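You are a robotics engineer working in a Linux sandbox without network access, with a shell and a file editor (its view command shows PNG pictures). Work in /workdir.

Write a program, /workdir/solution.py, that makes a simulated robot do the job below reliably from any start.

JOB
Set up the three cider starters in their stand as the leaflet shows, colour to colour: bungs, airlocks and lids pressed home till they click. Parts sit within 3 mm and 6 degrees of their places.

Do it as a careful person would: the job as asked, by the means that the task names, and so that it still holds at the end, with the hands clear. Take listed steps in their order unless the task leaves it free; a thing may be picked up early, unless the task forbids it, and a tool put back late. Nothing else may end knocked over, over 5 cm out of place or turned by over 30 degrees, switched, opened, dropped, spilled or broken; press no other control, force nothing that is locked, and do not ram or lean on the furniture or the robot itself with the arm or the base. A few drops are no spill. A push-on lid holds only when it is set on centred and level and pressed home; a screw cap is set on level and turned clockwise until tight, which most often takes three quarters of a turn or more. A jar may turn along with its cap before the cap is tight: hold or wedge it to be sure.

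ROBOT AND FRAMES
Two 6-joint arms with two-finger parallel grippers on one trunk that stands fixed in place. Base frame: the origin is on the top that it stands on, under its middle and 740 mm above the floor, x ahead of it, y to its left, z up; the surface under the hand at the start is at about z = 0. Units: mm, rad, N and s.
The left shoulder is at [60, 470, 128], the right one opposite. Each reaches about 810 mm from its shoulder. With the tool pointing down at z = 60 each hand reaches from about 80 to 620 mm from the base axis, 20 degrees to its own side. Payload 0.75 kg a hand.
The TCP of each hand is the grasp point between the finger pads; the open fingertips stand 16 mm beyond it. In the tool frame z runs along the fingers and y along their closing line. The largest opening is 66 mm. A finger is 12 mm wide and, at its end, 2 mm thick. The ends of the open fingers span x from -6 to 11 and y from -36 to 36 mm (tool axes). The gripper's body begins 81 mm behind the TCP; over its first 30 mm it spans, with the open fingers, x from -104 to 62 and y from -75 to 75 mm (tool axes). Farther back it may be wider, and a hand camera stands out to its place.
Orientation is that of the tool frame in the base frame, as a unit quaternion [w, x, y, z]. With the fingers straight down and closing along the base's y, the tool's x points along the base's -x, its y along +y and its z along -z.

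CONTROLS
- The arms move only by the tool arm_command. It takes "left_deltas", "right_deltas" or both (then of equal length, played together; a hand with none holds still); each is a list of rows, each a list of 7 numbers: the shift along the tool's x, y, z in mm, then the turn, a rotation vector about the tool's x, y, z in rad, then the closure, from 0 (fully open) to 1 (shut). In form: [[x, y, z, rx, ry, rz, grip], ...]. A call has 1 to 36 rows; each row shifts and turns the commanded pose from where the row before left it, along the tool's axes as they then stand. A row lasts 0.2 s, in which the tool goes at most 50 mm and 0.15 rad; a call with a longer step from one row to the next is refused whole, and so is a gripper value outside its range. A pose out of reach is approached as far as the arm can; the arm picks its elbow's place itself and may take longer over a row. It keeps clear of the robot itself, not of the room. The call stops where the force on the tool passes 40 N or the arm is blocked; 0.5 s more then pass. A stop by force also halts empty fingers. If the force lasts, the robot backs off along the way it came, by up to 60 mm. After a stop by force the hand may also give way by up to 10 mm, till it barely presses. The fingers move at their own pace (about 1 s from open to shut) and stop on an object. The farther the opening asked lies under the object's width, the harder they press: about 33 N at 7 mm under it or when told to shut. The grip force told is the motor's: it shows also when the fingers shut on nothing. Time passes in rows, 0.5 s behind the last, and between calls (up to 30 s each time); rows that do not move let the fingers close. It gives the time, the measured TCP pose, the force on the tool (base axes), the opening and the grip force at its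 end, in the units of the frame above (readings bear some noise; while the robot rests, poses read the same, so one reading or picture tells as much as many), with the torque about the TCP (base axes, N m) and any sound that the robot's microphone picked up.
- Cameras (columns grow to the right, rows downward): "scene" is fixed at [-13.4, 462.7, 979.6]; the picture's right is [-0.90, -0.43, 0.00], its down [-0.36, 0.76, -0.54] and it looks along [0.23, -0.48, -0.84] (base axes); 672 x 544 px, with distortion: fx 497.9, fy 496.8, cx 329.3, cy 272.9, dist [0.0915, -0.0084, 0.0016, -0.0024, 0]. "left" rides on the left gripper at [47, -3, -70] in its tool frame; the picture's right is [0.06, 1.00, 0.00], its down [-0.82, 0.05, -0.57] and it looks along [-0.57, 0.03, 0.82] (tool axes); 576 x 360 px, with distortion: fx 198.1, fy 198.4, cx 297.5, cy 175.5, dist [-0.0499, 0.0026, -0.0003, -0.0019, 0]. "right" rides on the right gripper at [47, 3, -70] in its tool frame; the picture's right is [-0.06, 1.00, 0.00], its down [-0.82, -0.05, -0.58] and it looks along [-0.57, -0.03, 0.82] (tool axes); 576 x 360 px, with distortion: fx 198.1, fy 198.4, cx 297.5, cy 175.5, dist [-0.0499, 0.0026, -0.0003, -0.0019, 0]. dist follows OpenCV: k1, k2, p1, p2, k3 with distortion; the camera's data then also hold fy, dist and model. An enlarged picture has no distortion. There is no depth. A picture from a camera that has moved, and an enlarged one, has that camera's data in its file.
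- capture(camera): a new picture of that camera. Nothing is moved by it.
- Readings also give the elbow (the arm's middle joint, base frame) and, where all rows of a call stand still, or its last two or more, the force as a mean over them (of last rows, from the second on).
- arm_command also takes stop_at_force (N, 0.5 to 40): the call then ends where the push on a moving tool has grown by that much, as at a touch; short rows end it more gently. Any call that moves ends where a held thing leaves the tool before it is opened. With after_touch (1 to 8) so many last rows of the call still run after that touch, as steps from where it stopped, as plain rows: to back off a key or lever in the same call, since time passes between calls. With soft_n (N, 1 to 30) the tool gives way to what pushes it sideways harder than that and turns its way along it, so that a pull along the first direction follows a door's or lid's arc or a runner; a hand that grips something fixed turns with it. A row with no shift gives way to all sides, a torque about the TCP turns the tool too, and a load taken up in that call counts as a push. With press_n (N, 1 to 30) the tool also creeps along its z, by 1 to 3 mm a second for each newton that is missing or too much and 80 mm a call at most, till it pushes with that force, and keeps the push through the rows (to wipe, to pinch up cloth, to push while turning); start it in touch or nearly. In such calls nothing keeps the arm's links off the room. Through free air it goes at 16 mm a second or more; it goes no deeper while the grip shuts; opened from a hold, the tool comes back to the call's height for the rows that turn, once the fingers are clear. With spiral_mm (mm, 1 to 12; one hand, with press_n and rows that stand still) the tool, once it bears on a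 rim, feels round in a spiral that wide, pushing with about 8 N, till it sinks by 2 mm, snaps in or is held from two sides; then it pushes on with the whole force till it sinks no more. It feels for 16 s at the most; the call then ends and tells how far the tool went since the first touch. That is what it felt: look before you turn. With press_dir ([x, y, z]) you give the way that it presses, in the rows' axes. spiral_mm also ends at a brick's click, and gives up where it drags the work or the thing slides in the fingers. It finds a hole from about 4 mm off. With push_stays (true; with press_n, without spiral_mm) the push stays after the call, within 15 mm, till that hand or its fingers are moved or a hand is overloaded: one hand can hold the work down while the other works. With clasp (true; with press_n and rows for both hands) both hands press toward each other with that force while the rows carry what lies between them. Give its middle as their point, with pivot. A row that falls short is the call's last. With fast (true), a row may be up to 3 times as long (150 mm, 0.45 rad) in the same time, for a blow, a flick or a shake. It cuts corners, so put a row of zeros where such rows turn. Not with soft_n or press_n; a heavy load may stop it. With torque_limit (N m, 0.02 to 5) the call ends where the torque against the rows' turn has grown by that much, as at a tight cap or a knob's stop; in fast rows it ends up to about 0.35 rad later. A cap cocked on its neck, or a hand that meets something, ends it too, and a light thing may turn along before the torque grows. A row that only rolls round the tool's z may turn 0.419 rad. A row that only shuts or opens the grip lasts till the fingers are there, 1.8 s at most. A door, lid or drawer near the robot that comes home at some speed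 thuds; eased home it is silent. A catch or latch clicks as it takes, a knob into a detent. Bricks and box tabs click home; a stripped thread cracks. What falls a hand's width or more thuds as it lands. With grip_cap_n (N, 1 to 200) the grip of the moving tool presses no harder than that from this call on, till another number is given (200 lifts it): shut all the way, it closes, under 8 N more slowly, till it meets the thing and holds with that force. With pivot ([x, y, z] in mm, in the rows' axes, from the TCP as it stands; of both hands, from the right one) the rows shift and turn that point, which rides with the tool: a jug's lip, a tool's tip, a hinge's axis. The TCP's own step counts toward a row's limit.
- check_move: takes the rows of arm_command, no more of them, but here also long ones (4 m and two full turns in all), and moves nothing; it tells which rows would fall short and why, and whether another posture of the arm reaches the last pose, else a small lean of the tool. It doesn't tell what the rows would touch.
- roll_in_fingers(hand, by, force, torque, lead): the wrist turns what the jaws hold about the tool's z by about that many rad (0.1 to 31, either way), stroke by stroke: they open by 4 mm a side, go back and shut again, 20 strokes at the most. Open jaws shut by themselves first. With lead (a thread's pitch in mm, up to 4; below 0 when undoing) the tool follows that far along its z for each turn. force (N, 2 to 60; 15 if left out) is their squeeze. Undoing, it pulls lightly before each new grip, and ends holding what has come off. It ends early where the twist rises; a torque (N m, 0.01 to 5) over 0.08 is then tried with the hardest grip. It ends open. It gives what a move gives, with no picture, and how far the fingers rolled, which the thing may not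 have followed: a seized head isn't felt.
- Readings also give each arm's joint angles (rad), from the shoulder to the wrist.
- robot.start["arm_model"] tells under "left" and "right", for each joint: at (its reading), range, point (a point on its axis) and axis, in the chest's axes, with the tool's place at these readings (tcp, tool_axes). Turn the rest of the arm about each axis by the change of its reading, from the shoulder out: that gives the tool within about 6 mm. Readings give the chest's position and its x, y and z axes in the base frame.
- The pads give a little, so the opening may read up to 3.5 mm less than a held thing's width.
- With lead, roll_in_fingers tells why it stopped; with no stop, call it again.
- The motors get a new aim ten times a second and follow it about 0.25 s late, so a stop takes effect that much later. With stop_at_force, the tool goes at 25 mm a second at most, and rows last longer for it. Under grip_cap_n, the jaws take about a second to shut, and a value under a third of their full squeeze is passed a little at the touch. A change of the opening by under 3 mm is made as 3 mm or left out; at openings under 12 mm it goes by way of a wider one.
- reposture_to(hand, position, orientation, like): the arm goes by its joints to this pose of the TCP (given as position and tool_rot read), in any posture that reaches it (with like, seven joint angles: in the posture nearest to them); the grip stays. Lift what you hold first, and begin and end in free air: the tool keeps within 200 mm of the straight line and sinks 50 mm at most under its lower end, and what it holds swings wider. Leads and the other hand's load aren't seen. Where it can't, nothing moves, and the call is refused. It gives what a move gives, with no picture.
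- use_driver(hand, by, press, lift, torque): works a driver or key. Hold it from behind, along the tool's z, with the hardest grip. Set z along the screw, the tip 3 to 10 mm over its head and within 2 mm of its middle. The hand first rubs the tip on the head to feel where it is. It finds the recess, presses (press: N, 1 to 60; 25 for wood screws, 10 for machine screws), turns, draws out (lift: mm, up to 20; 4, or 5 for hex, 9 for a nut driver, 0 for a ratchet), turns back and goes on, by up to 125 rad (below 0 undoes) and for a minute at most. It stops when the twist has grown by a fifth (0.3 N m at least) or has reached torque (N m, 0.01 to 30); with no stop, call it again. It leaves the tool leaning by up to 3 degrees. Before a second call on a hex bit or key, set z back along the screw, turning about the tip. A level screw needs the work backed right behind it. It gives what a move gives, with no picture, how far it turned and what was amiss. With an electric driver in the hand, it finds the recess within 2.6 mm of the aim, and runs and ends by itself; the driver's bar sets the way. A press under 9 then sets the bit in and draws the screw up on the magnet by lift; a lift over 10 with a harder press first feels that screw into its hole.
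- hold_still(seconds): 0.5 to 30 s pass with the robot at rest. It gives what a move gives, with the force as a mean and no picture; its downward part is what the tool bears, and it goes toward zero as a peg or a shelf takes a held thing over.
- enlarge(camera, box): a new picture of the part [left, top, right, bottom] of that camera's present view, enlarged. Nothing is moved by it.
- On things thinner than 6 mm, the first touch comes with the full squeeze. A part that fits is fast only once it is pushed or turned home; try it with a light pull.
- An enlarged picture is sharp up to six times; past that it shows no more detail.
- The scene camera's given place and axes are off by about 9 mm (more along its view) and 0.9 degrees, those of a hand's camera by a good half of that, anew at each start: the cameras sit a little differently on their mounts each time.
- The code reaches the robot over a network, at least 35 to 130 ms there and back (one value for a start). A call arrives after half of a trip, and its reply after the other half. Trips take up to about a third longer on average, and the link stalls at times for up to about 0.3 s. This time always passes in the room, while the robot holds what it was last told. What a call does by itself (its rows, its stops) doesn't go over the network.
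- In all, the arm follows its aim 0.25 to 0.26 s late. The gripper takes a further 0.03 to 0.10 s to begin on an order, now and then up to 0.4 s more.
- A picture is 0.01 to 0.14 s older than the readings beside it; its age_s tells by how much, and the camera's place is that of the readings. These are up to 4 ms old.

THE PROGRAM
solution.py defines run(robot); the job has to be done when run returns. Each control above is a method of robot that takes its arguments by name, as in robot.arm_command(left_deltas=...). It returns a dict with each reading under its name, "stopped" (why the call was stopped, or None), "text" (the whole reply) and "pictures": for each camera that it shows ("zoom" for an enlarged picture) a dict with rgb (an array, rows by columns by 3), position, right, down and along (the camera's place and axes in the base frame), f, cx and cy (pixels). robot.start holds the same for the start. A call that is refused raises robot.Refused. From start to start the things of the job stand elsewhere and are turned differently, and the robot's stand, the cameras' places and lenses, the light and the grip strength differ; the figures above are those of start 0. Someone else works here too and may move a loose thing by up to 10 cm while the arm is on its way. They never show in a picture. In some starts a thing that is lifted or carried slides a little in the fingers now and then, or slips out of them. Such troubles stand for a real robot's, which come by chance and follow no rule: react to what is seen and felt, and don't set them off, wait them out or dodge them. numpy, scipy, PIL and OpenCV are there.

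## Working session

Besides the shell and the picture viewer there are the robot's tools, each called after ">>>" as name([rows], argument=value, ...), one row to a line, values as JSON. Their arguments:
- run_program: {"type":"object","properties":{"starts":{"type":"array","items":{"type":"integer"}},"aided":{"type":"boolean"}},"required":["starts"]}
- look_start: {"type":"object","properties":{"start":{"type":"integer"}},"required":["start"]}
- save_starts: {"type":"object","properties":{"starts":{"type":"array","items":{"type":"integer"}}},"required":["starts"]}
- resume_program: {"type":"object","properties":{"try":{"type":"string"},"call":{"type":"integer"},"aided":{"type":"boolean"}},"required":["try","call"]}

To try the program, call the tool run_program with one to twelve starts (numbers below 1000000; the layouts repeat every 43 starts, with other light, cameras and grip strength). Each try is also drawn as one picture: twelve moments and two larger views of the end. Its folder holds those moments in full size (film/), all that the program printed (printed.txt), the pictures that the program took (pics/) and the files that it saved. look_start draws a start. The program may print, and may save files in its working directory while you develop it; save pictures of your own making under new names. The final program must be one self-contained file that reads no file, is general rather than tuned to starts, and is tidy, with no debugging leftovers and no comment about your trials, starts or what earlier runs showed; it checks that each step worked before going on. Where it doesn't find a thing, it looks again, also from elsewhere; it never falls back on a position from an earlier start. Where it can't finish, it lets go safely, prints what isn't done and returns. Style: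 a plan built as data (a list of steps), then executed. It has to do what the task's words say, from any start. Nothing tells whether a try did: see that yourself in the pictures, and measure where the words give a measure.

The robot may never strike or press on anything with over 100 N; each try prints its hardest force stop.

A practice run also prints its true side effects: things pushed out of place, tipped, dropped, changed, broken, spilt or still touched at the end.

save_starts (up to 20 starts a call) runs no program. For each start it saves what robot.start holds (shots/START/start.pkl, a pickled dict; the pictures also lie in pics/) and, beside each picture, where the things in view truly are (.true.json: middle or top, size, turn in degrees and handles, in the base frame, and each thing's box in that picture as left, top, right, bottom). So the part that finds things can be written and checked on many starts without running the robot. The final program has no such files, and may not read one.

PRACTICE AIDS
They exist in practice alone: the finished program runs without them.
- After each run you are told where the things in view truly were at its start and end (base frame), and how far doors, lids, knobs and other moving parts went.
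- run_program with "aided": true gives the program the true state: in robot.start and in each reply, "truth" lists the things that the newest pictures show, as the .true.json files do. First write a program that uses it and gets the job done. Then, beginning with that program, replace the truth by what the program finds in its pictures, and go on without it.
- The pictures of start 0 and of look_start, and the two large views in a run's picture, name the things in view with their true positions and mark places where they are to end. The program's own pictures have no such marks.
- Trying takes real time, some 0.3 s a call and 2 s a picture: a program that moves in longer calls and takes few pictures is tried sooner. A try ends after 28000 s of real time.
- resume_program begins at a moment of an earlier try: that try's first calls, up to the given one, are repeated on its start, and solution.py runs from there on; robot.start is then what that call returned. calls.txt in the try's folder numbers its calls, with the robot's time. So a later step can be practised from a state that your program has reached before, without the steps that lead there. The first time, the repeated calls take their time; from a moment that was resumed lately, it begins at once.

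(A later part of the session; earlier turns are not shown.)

```bash
cd /workdir && cat src/30_kin.py src/40_arm.py src/50_calib.py src/60_room.py
```

```text
# -------------------------------------------------------------- kinematics

class Chain:
    """One arm's six joints: pan, shoulder, elbow, roll, wrist and tool roll."""

    JOINTS = [0, 1, 3, 4, 5, 6]
    TOOL = np.array([[0, 0, 1.0], [0, 1, 0], [-1, 0, 0]])

    def __init__(self, model, chest):
        points, at = np.array(model["point"]), model["at"]
        side = np.sign(model["axis"][0][2])
        self.signs = np.array([side, 1, 1, side, 1, side])
        self.limits = np.array(model["range"])[self.JOINTS]
        self.shoulder = points[1] + chest
        upper = points[3] - points[1]
        self.lengths = norm(np.array([upper, points[5] - points[3], model["tcp"] - points[5]]))
        self.bend = np.arctan2(upper @ heading(side * at[0]), upper[2]) - at[1]

    def angles(self, readings):
        return np.array(readings)[self.JOINTS] * self.signs

    def links(self, q):
        """The tool's pose, and each joint's axis and a point on it."""
        q = np.asarray(q)
        turn = lambda about, angle: rot(np.multiply.outer(angle, about))
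        pan = turn(Z, q[..., 0])
        fore = pan @ turn(Y, q[..., 1] + q[..., 2] - np.pi / 2)
        hand = fore @ turn(X, q[..., 3]) @ turn(Y, q[..., 4])
        elbow = self.shoulder + self.lengths[0] * (pan @ turn(Y, q[..., 1] + self.bend))[..., 2]
        wrist = elbow + self.lengths[1] * fore[..., 0]
        pose = frame(wrist + self.lengths[2] * hand[..., 0], hand @ turn(X, q[..., 5]) @ self.TOOL)
        shoulder = np.broadcast_to(self.shoulder, elbow.shape)
        axes = np.stack([pan[..., 2], pan[..., 1], pan[..., 1], fore[..., 0], hand[..., 1], hand[..., 0]], -2)
        return pose, axes, np.stack([shoulder, shoulder, elbow, wrist, wrist, wrist], -2)

    def pose(self, q):
        return self.links(q)[0]

    def jacobian(self, q):
        pose, axes, points = self.links(q)
        return np.c_[np.cross(axes, origin(pose) - points), axes].T

    def solve(self, pose, flipped=False):
        """The joint angles for tool poses, with the elbow up; NaN where out of reach."""
        upper, fore, tool = self.lengths
        wrist = origin(pose) - tool * axis(pose) - self.shoulder
        pan, span = np.arctan2(wrist[..., 1], wrist[..., 0]), norm(wrist)
        with np.errstate(invalid="ignore"):
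            at_shoulder = np.arccos((upper ** 2 + span ** 2 - fore ** 2) / (2 * upper * span))
            at_elbow = np.arccos((upper ** 2 + fore ** 2 - span ** 2) / (2 * upper * fore))
        lift = np.arccos(wrist[..., 2] / span) - at_shoulder - self.bend
        elbow = np.pi - at_elbow + self.bend
        forearm = rot(np.multiply.outer(pan, Z)) @ rot(np.multiply.outer(np.nan_to_num(lift + elbow) - np.pi / 2, Y))
        rest = np.swapaxes(forearm, -1, -2) @ pose[..., :3, :3] @ self.TOOL.T
        s = np.where(flipped, -1, 1)
        return np.stack([pan, lift, elbow, np.arctan2(s * rest[..., 1, 0], -s * rest[..., 2, 0]),
                         s * np.arccos(np.clip(rest[..., 0, 0], -1, 1)),
                         np.arctan2(s * rest[..., 0, 1], s * rest[..., 0, 2])], -1)

    def room(self, q):
        """How far the joints are from their stops and from the stretched elbow."""
        low = np.maximum(self.limits[:, 0], [-9, -9, self.bend + 0.1, -9, -9, -9])
        return np.nan_to_num(np.minimum(q - low, self.limits[:, 1] - q).min(-1), nan=-1)


# -------------------------------------------------------------------- arms

class Arm:
    """One arm: its readings, its calibration and its moves.  `pose` is where the hand truly is."""

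    # Expected size of the errors that calibration finds: the arm's base (shift, turn), five joint
    # offsets, four joints' sag, two link lengths and the camera's mount (shift, turn).
    ERROR_SPREAD = np.r_[[6, 6, 3], np.radians([0.4, 0.4, 1.5]), np.radians([1, 1, 3, 3, 3]),
                         np.radians([0.15] * 4), [0.7, 0.7], [6, 6, 6], np.radians([0.7] * 3)]
    STIFFNESS = np.array([43, 265, 227, 10.4, 37, 10.4]) * 1000
    MAX_ROWS = 36

    def __init__(self, robot, name):
        self.robot, self.name = robot, name
        self.side = 1 if name == "left" else -1
        self.chain = Chain(robot.start["arm_model"][name], np.array(robot.start["chest position"]))
        self.errors = np.zeros(len(self.ERROR_SPREAD))
        self.closure = 0.0
        self.held, self.in_hand = None, None
        self.clicks = 0
        self.lead = np.zeros(6)
        self.take(robot.start)
        self.mount = inverse(self.pose) @ View(robot.start["pictures"][name]).pose

    def take(self, reply):
        """Keeps the readings of a reply."""
        w, x, y, z = reply[self.name + "_tool_rot"]
        reading = frame(reply[self.name + "_position"], Rotation.from_quat([x, y, z, w]).as_matrix())
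        q = self.chain.angles(reply[self.name + "_joint angles"])
        for _ in range(2):
            slope = self.chain.jacobian(q) * np.array([10] * 3 + [1500] * 3)[:, None]
            miss = gap(self.chain.pose(q), reading) * np.array([10] * 3 + [1500] * 3)
            q = q + np.linalg.solve(slope.T @ slope + np.eye(6) * 500 ** 2, slope.T @ miss)
        self.q = q
        self.opening = reply[self.name + "_gripper_width"]

    def true_pose(self, q, errors=None):
        """Where the hand is at these joint readings."""
        e = self.errors if errors is None else errors
        pose, axes, points = self.chain.links(q)
        levers = np.cross(axes, origin(pose)[..., None, :] - points)[..., 1:5, 2] / 300
        slip = np.zeros(np.broadcast_shapes(np.shape(q), e[..., :6].shape))
        slip[..., 1:] += e[..., 6:11]
        slip[..., 1:5] += e[..., 11:15] * levers
        pose, _, points = self.chain.links(q + slip)
        stretch = (unit(np.diff(points[..., 1:4, :], axis=-2)) * e[..., 15:17, None]).sum(-2)
        tilt = frame(self.chain.shoulder + e[..., :3], rot(e[..., 3:6]))
        return tilt @ frame(stretch - self.chain.shoulder) @ pose

    def camera_in_hand(self, errors=None):
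        e = self.errors if errors is None else errors
        return frame(origin(self.mount) + e[..., 17:20], rot(e[..., 20:23]) @ self.mount[:3, :3])

    def camera_pose(self, q, errors=None):
        return self.true_pose(q, errors) @ self.camera_in_hand(errors)

    @property
    def pose(self):
        return self.true_pose(self.q)

    def joints(self, pose, flipped=False):
        """The joint readings at which the hand truly has these poses; NaN where out of reach."""
        e = self.errors
        base = frame(self.chain.shoulder + e[:3], rot(e[3:6])) @ frame(-self.chain.shoulder)
        return self.chain.solve(inverse(base) @ pose, flipped) - np.r_[0, e[6:11]]

    def exact_joints(self, pose, near):
        """The joint readings for one pose, in the posture of the readings `near`."""
        q = np.array(near)
        weights = np.array([1] * 3 + [150] * 3)
        for _ in range(6):
            slope = self.chain.jacobian(q) * weights[:, None]
            miss = gap(self.true_pose(q), pose) * weights
            q = q + np.clip(np.linalg.solve(slope.T @ slope + np.eye(6) * 25, slope.T @ miss), -0.3, 0.3)
        return q

    def command(self, rows, **options):
        reply = self.robot.arm_command(**{self.name + "_deltas": np.asarray(rows, float).tolist()}, **options)
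        self.take(reply)
        self.clicks += any("snap" in sound or "click" in sound for sound in reply.get("heard", ()))
        return reply

    def softness(self, q):
        """How far each joint sags, and how far it trails its command before it moves."""
        reach = norm((origin(self.chain.pose(q)) - self.chain.shoulder)[..., :2])[..., None] / 1000
        shoulder = np.eye(6)[1] * reach
        return (np.array([0, 0, 7, 0, 0, 0]) + 39 * shoulder) / 1000, (np.array([3, 7, 5, 1.5, 2, 2]) + 22 * shoulder) / 1000

    def follow(self, goals, pace=1.0, push=None):
        """Turns the joints evenly to each goal in turn; `pace` is the share of the top speed.

        The command leads each joint by its stiction and, in touch with something, by what a downward `push` takes."""
        start, (sag, stiction) = self.q, self.softness(self.q)
        lead = np.clip(self.lead, -stiction, stiction)
        load, wanted = self.lead - lead, -(push or 0) * self.chain.jacobian(start)[2] / self.STIFFNESS
        aims = [start + self.lead - sag]
        for goal in goals:
            lead = np.where(abs(goal - start) > 0.0008, np.sign(goal - start) * self.softness(goal)[1], lead)
            ends = [q + lead + extra - self.softness(q)[0] for q, extra in ((start, load), (goal, wanted))]
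            fine = self.chain.pose(np.linspace(*ends, 13))
            steps = inverse(fine[:-1]) @ fine[1:]
            count = max(norm(origin(steps)).max() * 12 / 32, norm(rotvec(steps[:, :3, :3])).max() * 12 / 0.1, abs(goal - start).max() / 0.13)
            aims += list(np.linspace(*ends, int(count / pace) + 2)[1:])
            start, load = goal, wanted
        poses = self.chain.pose(aims)
        steps = inverse(poses[:-1]) @ poses[1:]
        rows = np.c_[origin(steps), rotvec(steps[:, :3, :3]), np.full(len(steps), self.closure)]
        for part in np.array_split(rows, -(-len(rows) // self.MAX_ROWS)):
            if self.command(part)["stopped"]:
                self.lead = np.zeros(6)
                raise Trouble("the %s hand met something" % self.name)
        self.lead = lead if push is None else start + lead + load - self.q

    def go(self, poses, pace=0.3, push=None):
        """Moves the hand through poses nearby."""
        self.follow([self.exact_joints(pose, self.q) for pose in poses], pace, push)

    def glide(self, pose, pace=0.5):
        """Moves the hand along a straight line."""
        way = gap(self.pose, pose)
        shares = np.linspace(0, 1, int(norm(way[:3]) / 40) + 2)[1:, None]
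        self.go(nudge(self.pose, way[:3] * shares, way[3:] * shares), pace)

    def descend(self, pose, heights):
        """Comes straight down towards a pose by way of these heights, and makes up for each miss."""
        for height in heights:
            self.glide(nudge(pose, height * Z), 0.4)
        for _ in range(4):
            miss = origin(pose) + heights[-1] * Z - origin(self.pose)
            if norm(miss[:2]) < 1.0 and abs(miss[2]) < 1.5:
                break
            self.go([nudge(self.pose, 0.8 * miss)])

    def sink(self, pose, step, push=0.0):
        """Goes a step down the vertical through a pose, against whatever is there.  Gives the height left."""
        miss = 0.6 * gap(self.pose, pose)
        self.go([nudge(self.pose, np.r_[miss[:2], -step], miss[3:])], 0.3, push)
        return self.pose[2, 3] - pose[2, 3]

    def stir(self, pose, radius, push):
        """Circles over a pose with a light push, so that a part that is caught on a rim drops in."""
        turns = np.linspace(0, 1, 21)
        around = np.array([heading(4 * np.pi * t) * radius * min(1, 2.5 * t, 5 * (1 - t)) for t in turns])
        self.go(nudge(pose, around + (self.pose[2, 3] - pose[2, 3] - 2 - 2 * turns[:, None]) * Z), 0.5, push)

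    def relax(self):
        self.follow([self.q], 0.5, 0.0)

    def wait(self, **options):
        self.command([[0] * 6 + [self.closure]], **options)

    def set_opening(self, opening, squeeze=200):
        self.closure = float(np.clip(1 - opening / 66, 0, 1))
        self.wait(grip_cap_n=squeeze)

    def look(self, box=None, light=None):
        """A picture from the hand's camera, whole or enlarged."""
        if box is None:
            picture = self.robot.capture(camera=self.name)["pictures"][self.name]
        else:
            picture = self.robot.enlarge(camera=self.name, box=[int(b) for b in box])["pictures"]["zoom"]
        view = View(picture, light)
        view.arm, view.q, view.pose = self, self.q, self.camera_pose(self.q)
        return view

    def zoom(self, wide, points):
        """An enlarged picture of the part of a wide view that holds the given points; the fingers are masked."""
        pixels = wide.project(points)
        half = np.clip((np.ptp(pixels, axis=0) / 2 / wide.size).max() + 0.03, 0.11, 0.5) * wide.size
        middle = np.clip((pixels.min(0) + pixels.max(0)) / 2, half, wide.size - half)
        view = self.look(np.r_[middle - half, middle + half], wide.light)
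        view.ink["blocked"][:] = 0
        view.block([Edge(finger[finger[:, 2] > -40, :3]) for finger in np.split(finger_balls(self.opening), 2)], self.pose)
        return view


# ------------------------------------------------------------- calibration

@dataclass(eq=False)
class Landmark:
    """Something that stood still while it was seen: its pose, first guess and the spread of that guess."""
    pose: np.ndarray
    spread: np.ndarray
    round: bool = True

    def __post_init__(self):
        self.guess = self.pose


class Sighting:
    """What one fit says about a landmark's pose in the camera's frame."""

    def __init__(self, view, landmark, fit, in_hand=False):
        self.arm, self.q = view.arm, view.q
        self.landmark, self.in_hand = landmark, in_hand
        self.seen = inverse(view.pose) @ fit.pose
        turn = np.kron(np.eye(2), view.pose[:3, :3].T)
        information, pull = turn @ fit.information @ turn.T, turn @ fit.pull
        ray, noise = origin(self.seen), np.eye(6) * 0.01 ** 2 if in_hand else np.eye(6) * 0.04 ** 2
        noise[:3, :3] = np.eye(3) * (0.2 + 0.002 * norm(ray)) ** 2 + np.outer(ray, ray) * (0.004 + 4e-5 * norm(ray)) ** 2
        dull = np.linalg.inv(np.eye(6) + information @ noise)
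        self.root = np.linalg.cholesky((dull @ information + information @ dull.T) / 2 + np.diag([1e-4] * 3 + [1] * 3)).T
        self.offset = np.linalg.solve(self.root.T, dull @ pull)

    def miss(self, camera):
        """The weighted miss, and its slope by a shift and turn of the landmark."""
        now = inverse(camera) @ self.landmark.pose
        change = gap(self.seen, now)
        if self.landmark.round:
            change[3:] = swing(axis(self.seen), axis(now))
        return self.root @ change + self.offset, self.root @ np.kron(np.eye(2), camera[:3, :3].T)


def calibrate(arms, sightings, limits=(4, 3)):
    """Adjusts the arms' errors and the landmarks to the sightings; misses beyond a limit count little."""
    count = len(Arm.ERROR_SPREAD)
    landmarks = list(dict.fromkeys(s.landmark for s in sightings))
    column = {landmark: 2 * count + 6 * k for k, landmark in enumerate(landmarks)}
    spread = np.hstack([Arm.ERROR_SPREAD] * 2 + [landmark.spread for landmark in landmarks])
    probes = np.r_[np.zeros((1, count)), np.diag(Arm.ERROR_SPREAD * 1e-3)][:, None]
    for limit in limits:
        normal = np.diag(1 / spread ** 2)
        pull = normal @ np.hstack([arm.errors for arm in arms] + [gap(m.guess, m.pose) for m in landmarks])
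        for index, arm in enumerate(arms):
            own = [s for s in sightings if s.arm is arm]
            if not own:
                continue
            cameras = arm.camera_pose(np.array([s.q for s in own]), arm.errors + probes)
            cameras[:, [s.in_hand for s in own]] = arm.camera_in_hand(arm.errors + probes)
            turns = cameras[1:, :, :3, :3] @ np.swapaxes(cameras[0, :, :3, :3], -1, -2)
            turns = turns[..., [2, 0, 1], [1, 2, 0]] / (Arm.ERROR_SPREAD * 1e-3)[:, None, None]
            shifts = (origin(cameras[1:]) - origin(cameras[0])) / (Arm.ERROR_SPREAD * 1e-3)[:, None, None]
            for k, sighting in enumerate(own):
                miss, slope = sighting.miss(cameras[0, k])
                lever = origin(sighting.landmark.pose) - origin(cameras[0, k])
                slope = np.c_[-slope @ np.c_[shifts[:, k] + np.cross(turns[:, k], lever), turns[:, k]].T, slope]
                at = np.r_[index * count + np.arange(count), column[sighting.landmark] + np.arange(6)]
                sighting.error = norm(miss)
                weight = 1 / (1 + (sighting.error / limit) ** 2)
                normal[np.ix_(at, at)] += weight * slope.T @ slope
                pull[at] += weight * slope.T @ miss
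        change = -spread * np.linalg.solve(normal * np.outer(spread, spread), pull * spread)
        for index, arm in enumerate(arms):
            arm.errors = arm.errors + change[index * count:][:count]
        for landmark, k in column.items():
            landmark.pose = nudge(landmark.pose, change[k:k + 3], change[k + 3:k + 6])


# --------------------------------------------------------------- clearance

def balls(points, radius):
    return np.c_[points, np.full(len(points), radius)]


def finger_balls(opening):
    z = np.array([16, 9, 1, -9, -20, -33, -47, -61, -75])
    back, front, thick = (np.interp(-z, [-16, 20, 60], v) for v in ([-2.3, -15.2, -20], [7.7, 15, 20], [1.5, 17.6, 32]))
    points = np.vstack([np.c_[x, y + opening / 2, z] for x, y in
                        ((back, 0 * z), (front, 0 * z), (back, thick / 3), (front, thick), ((back + front) / 2, thick))])
    return balls(np.r_[points, points * [1, -1, 1]], 0)


# The hand's body and camera, and the forearm and upper arm by their share of the link: balls with a margin.
HAND_BALLS = np.vstack([
    balls(grid([-17, 17], span(-66, 66, 22), [-94]), 17),
    balls(grid([48], [-9, 9], [-70, -90]), 19),
    balls(grid([-82, -55], [-12, 12], [-113, -130]), 26),
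    balls(grid([-15, 15], [-15, 15], [-115, -140]), 30),
    balls(grid([0], [0], [-170, -200]), 40),
])
# Solids of each kind: (half sizes of a box, or radius and half height of a cylinder; height of the middle).
SOLIDS = {
    "stand": [((150, 48, 16), 0)], "holder": [((85, 22, 13), 0)],
    "bottle": [((28, 44), -17), ((23, 4), 31), ((17, 13), 48)],
    "bung": [((16.5, 7), 6), ((11.7, 6), -7)], "airlock": [((17, 23), 10), ((4, 10), -23)],
    "bell": [((11, 17), 0)], "lid": [((20.5, 5.5), 0)],
    "mast": [((56, 40), 40), ((38, 600), 600)], "base": [((112, 10), 10), ((66, 75), 75)],
    "leaflet": [((3, 212, 145), 143)], "prop": [((60, 212, 60), 60)],
}


def part_balls(kind):
    """Points on a part's surface, in its own frame."""
    profile = [(size[0], z + h) for size, z in SOLIDS[kind] for h in np.linspace(-size[1], size[1], 2 + int(size[1] / 15))]
    return balls(rings(*profile)[::4], 0)


def distance(kind, pose, points):
    """The distance of points from a thing's surface; below zero inside."""
    local, least = (points - origin(pose)) @ pose[:3, :3], np.inf
    for size, z in SOLIDS[kind]:
        flat = abs(local - z * Z)
        over = (flat if len(size) == 3 else np.stack([norm(flat[..., :2]), flat[..., 2]], -1)) - size
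        least = np.minimum(least, norm(np.maximum(over, 0)) + np.minimum(over.max(-1), 0))
    return least


def arm_balls(arm, q, opening):
    """Balls (x, y, z, radius) that cover an arm at the joint readings q."""
    pose = arm.true_pose(q)
    elbow, wrist = np.moveaxis(arm.chain.links(q)[2][..., 2:4, None, :], -3, 0)
    share = np.linspace(0, 1, 7)[:, None]
    hand = np.vstack([finger_balls(opening), HAND_BALLS])
    points = np.concatenate([place(pose, hand[:, :3]), elbow + share * (wrist - elbow)], -2)
    return points, np.r_[hand[:, 3], [50] * len(share)]
```

```bash
cd /workdir && cat src/70_world.py src/80_plan.py dev/rec.py dev/lib.py dev/show.py
```

```text
# ------------------------------------------------------------------- world

@dataclass(eq=False)
class Thing:
    kind: str
    colour: str = None
    pose: np.ndarray = None
    seat: "Thing" = None
    landmark: Landmark = None

    def __str__(self):
        return self.kind if self.colour in (None, "white") else "%s %s" % (self.colour, self.kind)


def resting(kind, pose):
    """The nearest pose in which a thing of this kind rests on the table."""
    tilt, z = min(RESTS[kind], key=lambda rest: abs(rest[0] - np.arccos(np.clip(pose[2, 2], -1, 1))))
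    along = axis(pose) if 0.1 < tilt < 3 else pose[:3, 0]
    return frame([pose[0, 3], pose[1, 3], z], rot(np.arctan2(along[1], along[0]) * Z) @ rot(tilt * Y))


def clusters(found, radius):
    """Groups finds (score, view, fit) by place, the best supported group first."""
    while found:
        spots = np.array([origin(fit.pose)[:2] for _, _, fit in found])
        near = norm(spots[:, None] - spots) < radius
        weights = np.array([score for score, _, _ in found]) ** 6
        members = near[np.argmax(near @ weights)]
        yield sorted((f for f, member in zip(found, members) if member), key=lambda f: -f[0])
        found = [f for f, member in zip(found, members) if not member]


class World:
    """What is known of the things and the room, and the looking that finds it out."""

    # Hand poses, for the left arm and mirrored for the right one: bearing and distance from the
    # shoulder, height, and the hand's yaw, lean and sideways tip.
    PARK = (0.2, 250, 250, 0, 0, 0)
    SURVEY = [(0.4, 280, 230, -0.6, -0.4, -0.2), (0.3, 250, 290, -1.5, 0.4, -0.2), (0.5, 420, 280, -1.3, 0.4, 0),
              (1.6, 290, 230, -2.1, -0.2, -0.2), (1.1, 440, 280, -1.2, -0.6, -0.2), (0.8, 480, 260, 2.1, -0.5, 0.2),
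              (0.8, 410, 280, 1.7, -0.5, -0.1), (0.15, 250, 270, 1.1, 0.3, 0), (0.3, 260, 260, 0.7, -0.3, 0)]
    WALL_HEIGHT = 290
    FINGER_BOX = (168, 90, 428, 252)
    ON_TABLE = np.r_[100, 100, 0.1, 1e-3, 1e-3, 0.5]

    def __init__(self, robot):
        self.arms = [Arm(robot, name) for name in HANDS]
        self.stand, self.holder, self.leaflet = Thing("stand"), Thing("holder"), Thing("leaflet")
        self.parts = [Thing(kind, "white" if kind == "bell" else colour) for kind in KINDS for colour in COLOURS]
        self.walls = np.array([660.0, 600.0, -560.0])
        self.sightings = []

    @staticmethod
    def station(arm, bearing, reach, height, yaw, lean, tip):
        s = -arm.side
        pose = frame(arm.chain.shoulder * [1, 1, 0] + reach * heading(s * bearing) + height * Z,
                     hand_pose(s * (bearing + yaw), lean) @ rot(s * tip * X))
        return arm.joints(pose)

    def see_fingers(self, arm):
        """Finds the open fingers in the hand's own picture, which tells where its camera sits."""
        view = arm.look(self.FINGER_BOX)
        view.pose = arm.camera_in_hand()
        edges = finger_edges(arm.opening)
        guess = best_shift([view], edges, None, frame(), grid(span(-18, 18, 1.5), span(-18, 18, 1.5), span(-16, 16, 8)), 4)
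        fit = fit_shape([view], edges, None, guess, [5, 5, 8, 0.02, 0.02, 0.03], (12, 8, 5, 3, 2))
        if fit.support > 0.85:
            self.sightings.append(Sighting(view, Landmark(frame(), np.r_[[0.1] * 3, [1e-3] * 3], False), fit, True))
        return fit.support > 0.85

    def first_survey(self):
        views = []
        for arm in self.arms:
            arm.follow([self.station(arm, *self.PARK)])
        for arm in self.arms:
            fingers = 0
            for spot in self.SURVEY:
                arm.follow([self.station(arm, *spot)])
                arm.wait()
                views.append(arm.look())
                if fingers < 2:
                    fingers += self.see_fingers(arm)
            arm.follow([self.station(arm, *self.PARK)])
        self.first_calibration(views)
        self.find_room(views)
        self.find_parts(views, self.parts)

    def first_calibration(self, views):
        """Calibrates the arms on the small parts: first roughly on the coloured ones, then on all."""
        fingers = list(self.sightings)
        for doubt, radius, limits in (((8, 0.05), 90, (60, 40, 25, 15, 10, 7, 5, 4, 3)), ((2, 0.015), 15, (6, 4, 3, 3))):
            self.sightings = list(fingers)
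            found = [(kind, colour, (score, view, fit)) for view in views for score, kind, colour, fit in small_parts(view, doubt)
                     if score > 0.7 and (kind != "bell" or radius < 50)]
            for key in dict.fromkeys(f[:2] for f in found):
                for group in list(clusters([f[2] for f in found if f[:2] == key], radius))[:3 if key[0] == "bell" else 1]:
                    landmark = Landmark(resting(key[0], group[0][2].pose), self.ON_TABLE)
                    self.sightings += [Sighting(view, landmark, fit) for _, view, fit in group]
            calibrate(self.arms, self.sightings, limits)
            for view in views:
                view.pose = view.arm.camera_pose(view.q)

    def find_room(self, views):
        """Finds the walls, the stand, the holder and the leaflet."""
        table = cv2.blur(top_view(views, ["table"], 0)["table"], (5, 5))
        xs, ys = TABLE
        ahead = np.percentile(table[:, abs(ys) < 560], 75, axis=1) < 0.6
        beside = np.percentile(table[(xs > 200) & (xs < 620)], 60, axis=0) < 0.6
        self.walls = np.array([min(xs[ahead & (xs > 600)], default=xs[-1]), min(ys[beside & (ys > 540)], default=ys[-1]),
                               max(ys[beside & (ys < -540)], default=ys[0])])
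        for thing in (self.stand, self.holder, self.leaflet):
            score, pose = match(views, *PATTERNS[thing.kind])
            if score > PATTERN_SCORES[thing.kind]:
                thing.pose = nudge(pose, RESTS[thing.kind][0][1] * Z)
        if self.stand.pose is not None:
            self.stand.pose = fit_shape(facing(views, self.stand.pose), OUTLINES["stand"], None, self.stand.pose, [5, 5, 0.1, 1e-3, 1e-3, 0.05]).pose

    def taken(self, kind, pose, but):
        """Whether something else is known to be where a thing seems to be."""
        others = [t for t in self.parts + [self.stand] if t.pose is not None and t not in but]
        return any(distance(t.kind, t.pose, origin(pose)) < (20 if kind == "bottle" else 5) for t in others)

    def find_parts(self, views, wanted):
        """Looks for the wanted parts anywhere in the views.  Gives those that it found."""
        found = []
        if any(t.kind == "bottle" for t in wanted):
            for score, colour, pose in bottles(views):
                thing = next((t for t in wanted if (t.kind, t.colour) == ("bottle", colour) and t not in found), None)
                if thing and not self.taken("bottle", pose, set(wanted) - set(found)):
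                    thing.pose = pose
                    found.append(thing)
        seen = [(kind, colour, (score, view, fit)) for view in views for score, kind, colour, fit in small_parts(view) if score > 0.55]
        groups = [(sum(f[0] ** 6 for f in group), key, group) for key in dict.fromkeys(f[:2] for f in seen)
                  for group in clusters([f[2] for f in seen if f[:2] == key], 15)]
        for weight, key, group in sorted(groups, key=lambda g: -g[0]):
            pose = resting(key[0], group[0][2].pose)
            rivals = [t for t in wanted if (t.kind, t.colour) == key and t not in found]
            if rivals and weight > 0.08 and not self.taken(key[0], pose, set(wanted) - set(found)):
                thing = min(rivals, key=lambda t: 1e3 if t.pose is None else norm(origin(t.pose) - origin(pose)))
                thing.pose = resting(key[0], fit_shape([f[1] for f in group], OUTLINES[key[0]], key[1], pose, self.ON_TABLE, (3, 2)).pose)
                found.append(thing)
        return found

    def obstacles(self, ignore=()):
        found = [("mast", frame())] + [("base", frame(arm.chain.shoulder * [1, 1, 0])) for arm in self.arms]
        found += [(t.kind, t.pose) for t in self.parts + [self.stand, self.holder] if t.pose is not None and t not in ignore]
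        if self.leaflet.pose is not None:
            found += [("leaflet", self.leaflet.pose @ frame(rotation=rot(LEAFLET_LEAN * Y))), ("prop", self.leaflet.pose @ frame(85 * X))]
        return found

    def room_for(self, points, radii, ignore=()):
        """The least distance of each set of balls from the walls and the things, up to 60 mm."""
        x, y, z = np.moveaxis(points, -1, 0)
        low_walls = np.maximum(np.minimum(self.walls[0] - x, y - self.walls[2]), z - self.WALL_HEIGHT)
        room = np.minimum(np.minimum(low_walls, self.walls[1] - y) + 10, 60.0 + radii)
        for kind, pose in self.obstacles(ignore):
            size = max(norm(np.array(size)) + abs(height) for size, height in SOLIDS[kind])
            near = (abs(x - pose[0, 3]) < size + 70) & (abs(y - pose[1, 3]) < size + 70) & (z < pose[2, 3] + size + 70)
            room[near] = np.minimum(room[near], distance(kind, pose, points[near]))
        return (room - radii).min(-1)

    def clearance(self, arm, q, opening, load=None, ignore=(), alone=False):
        """How clear an arm is at the joint readings q, with a load (kind, pose in the hand)."""
        points, radii = arm_balls(arm, q, opening)
        room = np.minimum(self.room_for(points, radii, ignore), (points[..., 2] - radii).min(-1) + 5)
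        other = self.arms[self.arms.index(arm) - 1]
        for point, radius in () if alone else zip(*(v[-13::2] for v in arm_balls(other, other.q, 0))):
            room = np.minimum(room, (norm(points[..., radii > 0, :] - point) - radii[radii > 0]).min(-1) - radius - 60)
        if load is not None:
            points = place(arm.true_pose(q) @ load[1], part_balls(load[0])[:, :3])
            room = np.minimum.reduce([room, self.room_for(points, 0, ignore), points[..., 2].min(-1)])
        return room


# ---------------------------------------------------------------- planning

@dataclass
class Grip:
    """How a kind of part is held.  Heights are along the part's axis, from its middle."""
    width: float
    height: float
    depth: float       # how far beyond the TCP the pads meet the part
    lowest: float      # the fingertips stay above this height
    hover: float       # how far above its place the part is looked at and carried
    leans: tuple       # degrees between the fingers and the part's axis, the best one first

    def poses(self):
        """The hand's poses in the part's frame, by lean and spin."""
        turn = hand_pose(SPINS, np.radians(self.leans)[:, None])
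        poses = frame(self.height * Z - turn @ [2, 0, self.depth], turn)
        tips = place(poses, np.array([[-2.3, 0, 16], [7.7, 0, 16]]))[..., 2].min(-1)
        return nudge(poses, np.maximum(self.lowest - tips, 0)[..., None] * Z)


SPINS = np.radians(span(0, 345, 15))
GRIPS = {
    "bottle": Grip(34, 57, 3, 40, 55, (0, 12, -12, 25, -25, 40, 55)),
    "bung": Grip(33, 8, 9, 1, 50, (0, 12, -12, 25, -25, 38, 50)),
    "airlock": Grip(34, 12, 5, -13, 55, (55, 65, 78, 90, -60, -75, -90, 0, 15, -15, 30)),
    "bell": Grip(22, 13, 11, 7, 55, (0, 12, -12, 25, -25, 38, 50)),
    "lid": Grip(41, 1, 11, -3.3, 45, (0, 12, -12, 25, -25, 38, 50)),
}
FINGER_GAP = 8


def postures(world, arm, thing, pose, hands=None):
    """For each way to hold a thing at a pose: the cost, and the joint readings there and above it."""
    grip = GRIPS[thing.kind]
    hands = (pose @ (grip.poses() if hands is None else hands))[..., None, :, :]
    q, above = (arm.joints(np.repeat(nudge(hands, z * Z), 2, -3), np.array([False, True])) for z in (0, grip.hover))
    both = np.stack([q, above])
    room, wrist = arm.chain.room(both).min(0), np.nan_to_num(abs(both[..., 4]).min(0))
    good = (room > 0.07) & (wrist > 0.25) & (np.nan_to_num(abs(q - above)).max(-1) < 0.7) & (abs(hands[..., 2, 1]) < 0.12)
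    before, thing.pose = thing.pose, pose
    path = np.linspace(q[good], above[good], 4)
    clear = world.clearance(arm, path, grip.width + 2 * FINGER_GAP, alone=True).min(0) if good.any() else 0
    thing.pose = before
    cost = np.full(room.shape, np.inf)
    cost[good] = (np.where(clear > 2.5, (np.maximum(8 - clear, 0) / 3) ** 2, np.inf) + (np.maximum(0.35 - room[good], 0) / 0.2) ** 2
                  + (np.maximum(0.7 - wrist[good], 0) / 0.4) ** 2 + abs(q[good]) @ [0, 0, 0, 0.3, 0, 0.1] + 0.3 * (q[good][:, 4] < 0))
    return cost, q, above


def route(world, arm, goal, load=None, ignore=()):
    """Joint waypoints to a goal that keep clear of everything, and keep a bottle upright."""
    rng = np.random.default_rng(0)
    ends = np.array([arm.q, goal])
    lifted = [arm.joints(nudge(arm.true_pose(q), z * Z), q[4] < 0) for q in ends for z in (30, 70, 120, 180)]
    mixed = [np.linspace(*ends, 20)[rng.integers(20)] + rng.normal(size=6) * [0.25, 0.3, 0.3, 0.1, 0.3, 0.3] for _ in range(120)]
    nodes = np.vstack([ends, lifted, world.station(arm, *world.PARK), mixed])

    def clearance(q):
        room = world.clearance(arm, q, arm.opening, load, ignore)
        if load is not None and load[0] == "bottle":
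            room = np.where((arm.true_pose(q) @ load[1])[..., 2, 2] > np.cos(0.3), room, -1)
        return room

    nodes = nodes[(arm.chain.room(nodes) > 0.05) | (np.arange(len(nodes)) < 2)]
    room = clearance(nodes)
    nodes, room = (v[(room > 15) | (np.arange(len(room)) < 2)] for v in (nodes, room))
    lengths = norm((nodes[:, None] - nodes) * [2, 2, 2, 0.7, 1, 0.4]) + 0.3
    checked = set()
    for _ in range(400):
        _, previous = dijkstra(lengths, indices=0, return_predecessors=True)
        if previous[1] < 0:
            break
        way = [1]
        while way[0]:
            way.insert(0, previous[way[0]])
        for a, b in zip(way, way[1:]):
            if (a, b) not in checked:
                path = np.linspace(nodes[a], nodes[b], int(lengths[a, b] * 14) + 3)
                run = np.r_[0, np.cumsum(norm(np.diff(origin(arm.chain.pose(path)), axis=0)))]
                needed = np.minimum(np.minimum(room[a] + 0.1 * run, room[b] + 0.1 * (run[-1] - run)), 20) - 2
                if (clearance(path) < needed).any():
                    lengths[a, b] = lengths[b, a] = np.inf
                    break
                checked.add((a, b))
        else:
            return nodes[way[1:]]
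    raise Trouble("no clear way for the %s arm" % arm.name)

import pickle, time, traceback
np.set_printoptions(suppress=True, linewidth=200, precision=2)
class Rec:
    """dev wrapper: records every call"""
    def __init__(s, robot): s.robot=robot; s.start=robot.start; s.Refused=robot.Refused; s.log=[]; s.tag=''; s.truth={}; s.t=0
    def __getattr__(s, name):
        def f(**k):
            r=getattr(s.robot,name)(**k)
            s.t=r.get('t',s.t)
            s.log.append(dict(name=name,args=k,reply=r,tag=s.tag))
            return r
        return f
    def save(s, **more):
        pickle.dump(dict(start=s.start,log=s.log,**more),open('log.pkl','wb'))
def truth_list(start):
    out=[]
    for t in start.get('truth') or []:
        n=t['name']; w=n.split()
        kind={'bottle stand':'stand','float bell':'bell','airlock holder':'holder','leaflet':'leaflet'}.get(n) or {'bottle':'bottle','bung':'bung','airlock':'airlock','lid':'lid'}.get(w[-1])
        out.append((kind,w[0] if w[0] in COLOURS else ('white' if kind=='bell' else None),t))
    return out
def check_world(w,start):
    T=truth_list(start); A=[];B=[];N=[]
    for t in w.parts+[w.stand]:
        cand=[np.array(x['centre'][:2]) for k,c,x in T if k==t.kind and c==t.colour]
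        if t.pose is None: print('   MISSING',t)
        elif cand: A.append(origin(t.pose)[:2]); B.append(min(cand,key=lambda p:norm(p-A[-1]))); N.append(str(t))
    if not A: return frame()
    A=np.array(A);B=np.array(B); ok=norm(A-B)<40
    for _ in range(2):
        a,b=A[ok]-A[ok].mean(0),B[ok]-B[ok].mean(0); th=np.arctan2((a[:,0]*b[:,1]-a[:,1]*b[:,0]).sum(),(a*b).sum())
        R=rot(th*Z)[:2,:2]; t=B[ok].mean(0)-R@A[ok].mean(0); e=norm(A@R.T+t-B); ok=e<6
    print('gauge',t.round(1),np.degrees(th).round(2),'err',e.round(1),'BAD' if e.max()>5 else '',[n for n,x in zip(N,e) if x>5],'walls',w.walls,'holder',None if w.holder.pose is None else origin(w.holder.pose)[:2],'leaflet',None if w.leaflet.pose is None else origin(w.leaflet.pose)[:2])
    return frame(np.r_[t,0],rot(th*Z))
import sys, pickle, glob, time, numpy as np, cv2
sys.path.insert(0,'/workdir/dev')
from mos import mosaic, write
for _f in sorted(glob.glob('/workdir/src/*.py')):
    exec(compile(open(_f).read(),_f,'exec'))
class FakeRobot:
    def __init__(s,start): s.start=start
def load(path):
    D=pickle.load(open(path,'rb')); robot=FakeRobot(D['start'])
    arms={h:Arm(robot,h) for h in HANDS}; views=[]
    for e in D['log']:
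        v=View(e['pic']); a=arms[e['cam']]
        v.arm,v.q,v.tag,v.opening=a,e['q'],e['tag'],e['w']; v.pose=a.camera_pose(v.q); views.append(v)
    return robot,arms,views
def inkpic(v):
    im=np.zeros(v.rgb.shape,np.float32)
    for n,c in dict(table=(70,60,40),wood=(120,60,0),dark=(0,0,90),white=(255,255,255),red=(255,0,0),green=(0,255,0),yellow=(255,255,0)).items():
        w=v.ink[n][...,None]/255.; im=im*(1-w)+w*np.array(c)
    return im.astype(np.uint8)
def truth_list(start):
    out=[]
    for t in start['truth']:
        n=t['name']; w=n.split()
        kind={'bottle stand':'stand','float bell':'bell','airlock holder':'holder','leaflet':'leaflet'}.get(n) or {'bottle':'bottle','bung':'bung','airlock':'airlock','lid':'lid'}[w[-1]]
        out.append((kind,w[0] if w[0] in COLOURS else ('white' if kind=='bell' else None),t))
    return out
def draw(im,v,edges,colour,pose,c=(255,0,255),S=1):
    for ink,pts,px,nr,keep in v.contour(edges,colour,pose):
        for p in px[keep]: cv2.circle(im,tuple(np.round((p+.5)*S-.5).astype(int)),0 if S==1 else 1,c,-1)
def load_cal(path):
    r,arms,V=load(path+'/log.pkl'); C=pickle.load(open(path+'/cal.pkl','rb'))
    for h,a in arms.items(): a.errors=C['errors'][h]
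    for v in V: v.pose=v.arm.camera_pose(v.q)
    return r,arms,V,C['G']
exec(open('/workdir/dev/rec.py').read())
class Replay:
    """plays back a recorded log"""
    class Refused(Exception): pass
        D=pickle.load(open(path+'/log.pkl','rb')); s.start=D['start']; s.log=D['log']; s.i=0; s.D=D
    def __getattr__(s,name):
        def f(**k):
            while s.log[s.i]['name']!=name: s.i+=1
            s.i+=1; return s.log[s.i-1]['reply']
        return f
def logview(L,i,light=None):
    e=L[i]
    if e['name']=='enlarge' and light is None:
        k=max(k for k in range(i) if L[k]['name']=='capture'); light=View(list(L[k]['reply']['pictures'].values())[0]).light
    v=View(list(e['reply']['pictures'].values())[0],light); v.pose=e['pose']; return v
import sys,pickle; sys.path.insert(0,'/workdir/dev')
from mos import *
L=pickle.load(open(sys.argv[1]+'/log.pkl','rb'))['log']
P=[(i,e) for i,e in enumerate(L) if e['name'] in('capture','enlarge') and eval(sys.argv[2],dict(i=i,tag=e['tag'],zoom=e['name']=='enlarge'))]
print([(i,e['tag']) for i,e in P])
write('/tmp/m.png',mosaic([list(e['reply']['pictures'].values())[0]['rgb'] for i,e in P],int(sys.argv[3]),float(sys.argv[4]),[f"{i} {e['tag']}" for i,e in P]))
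```

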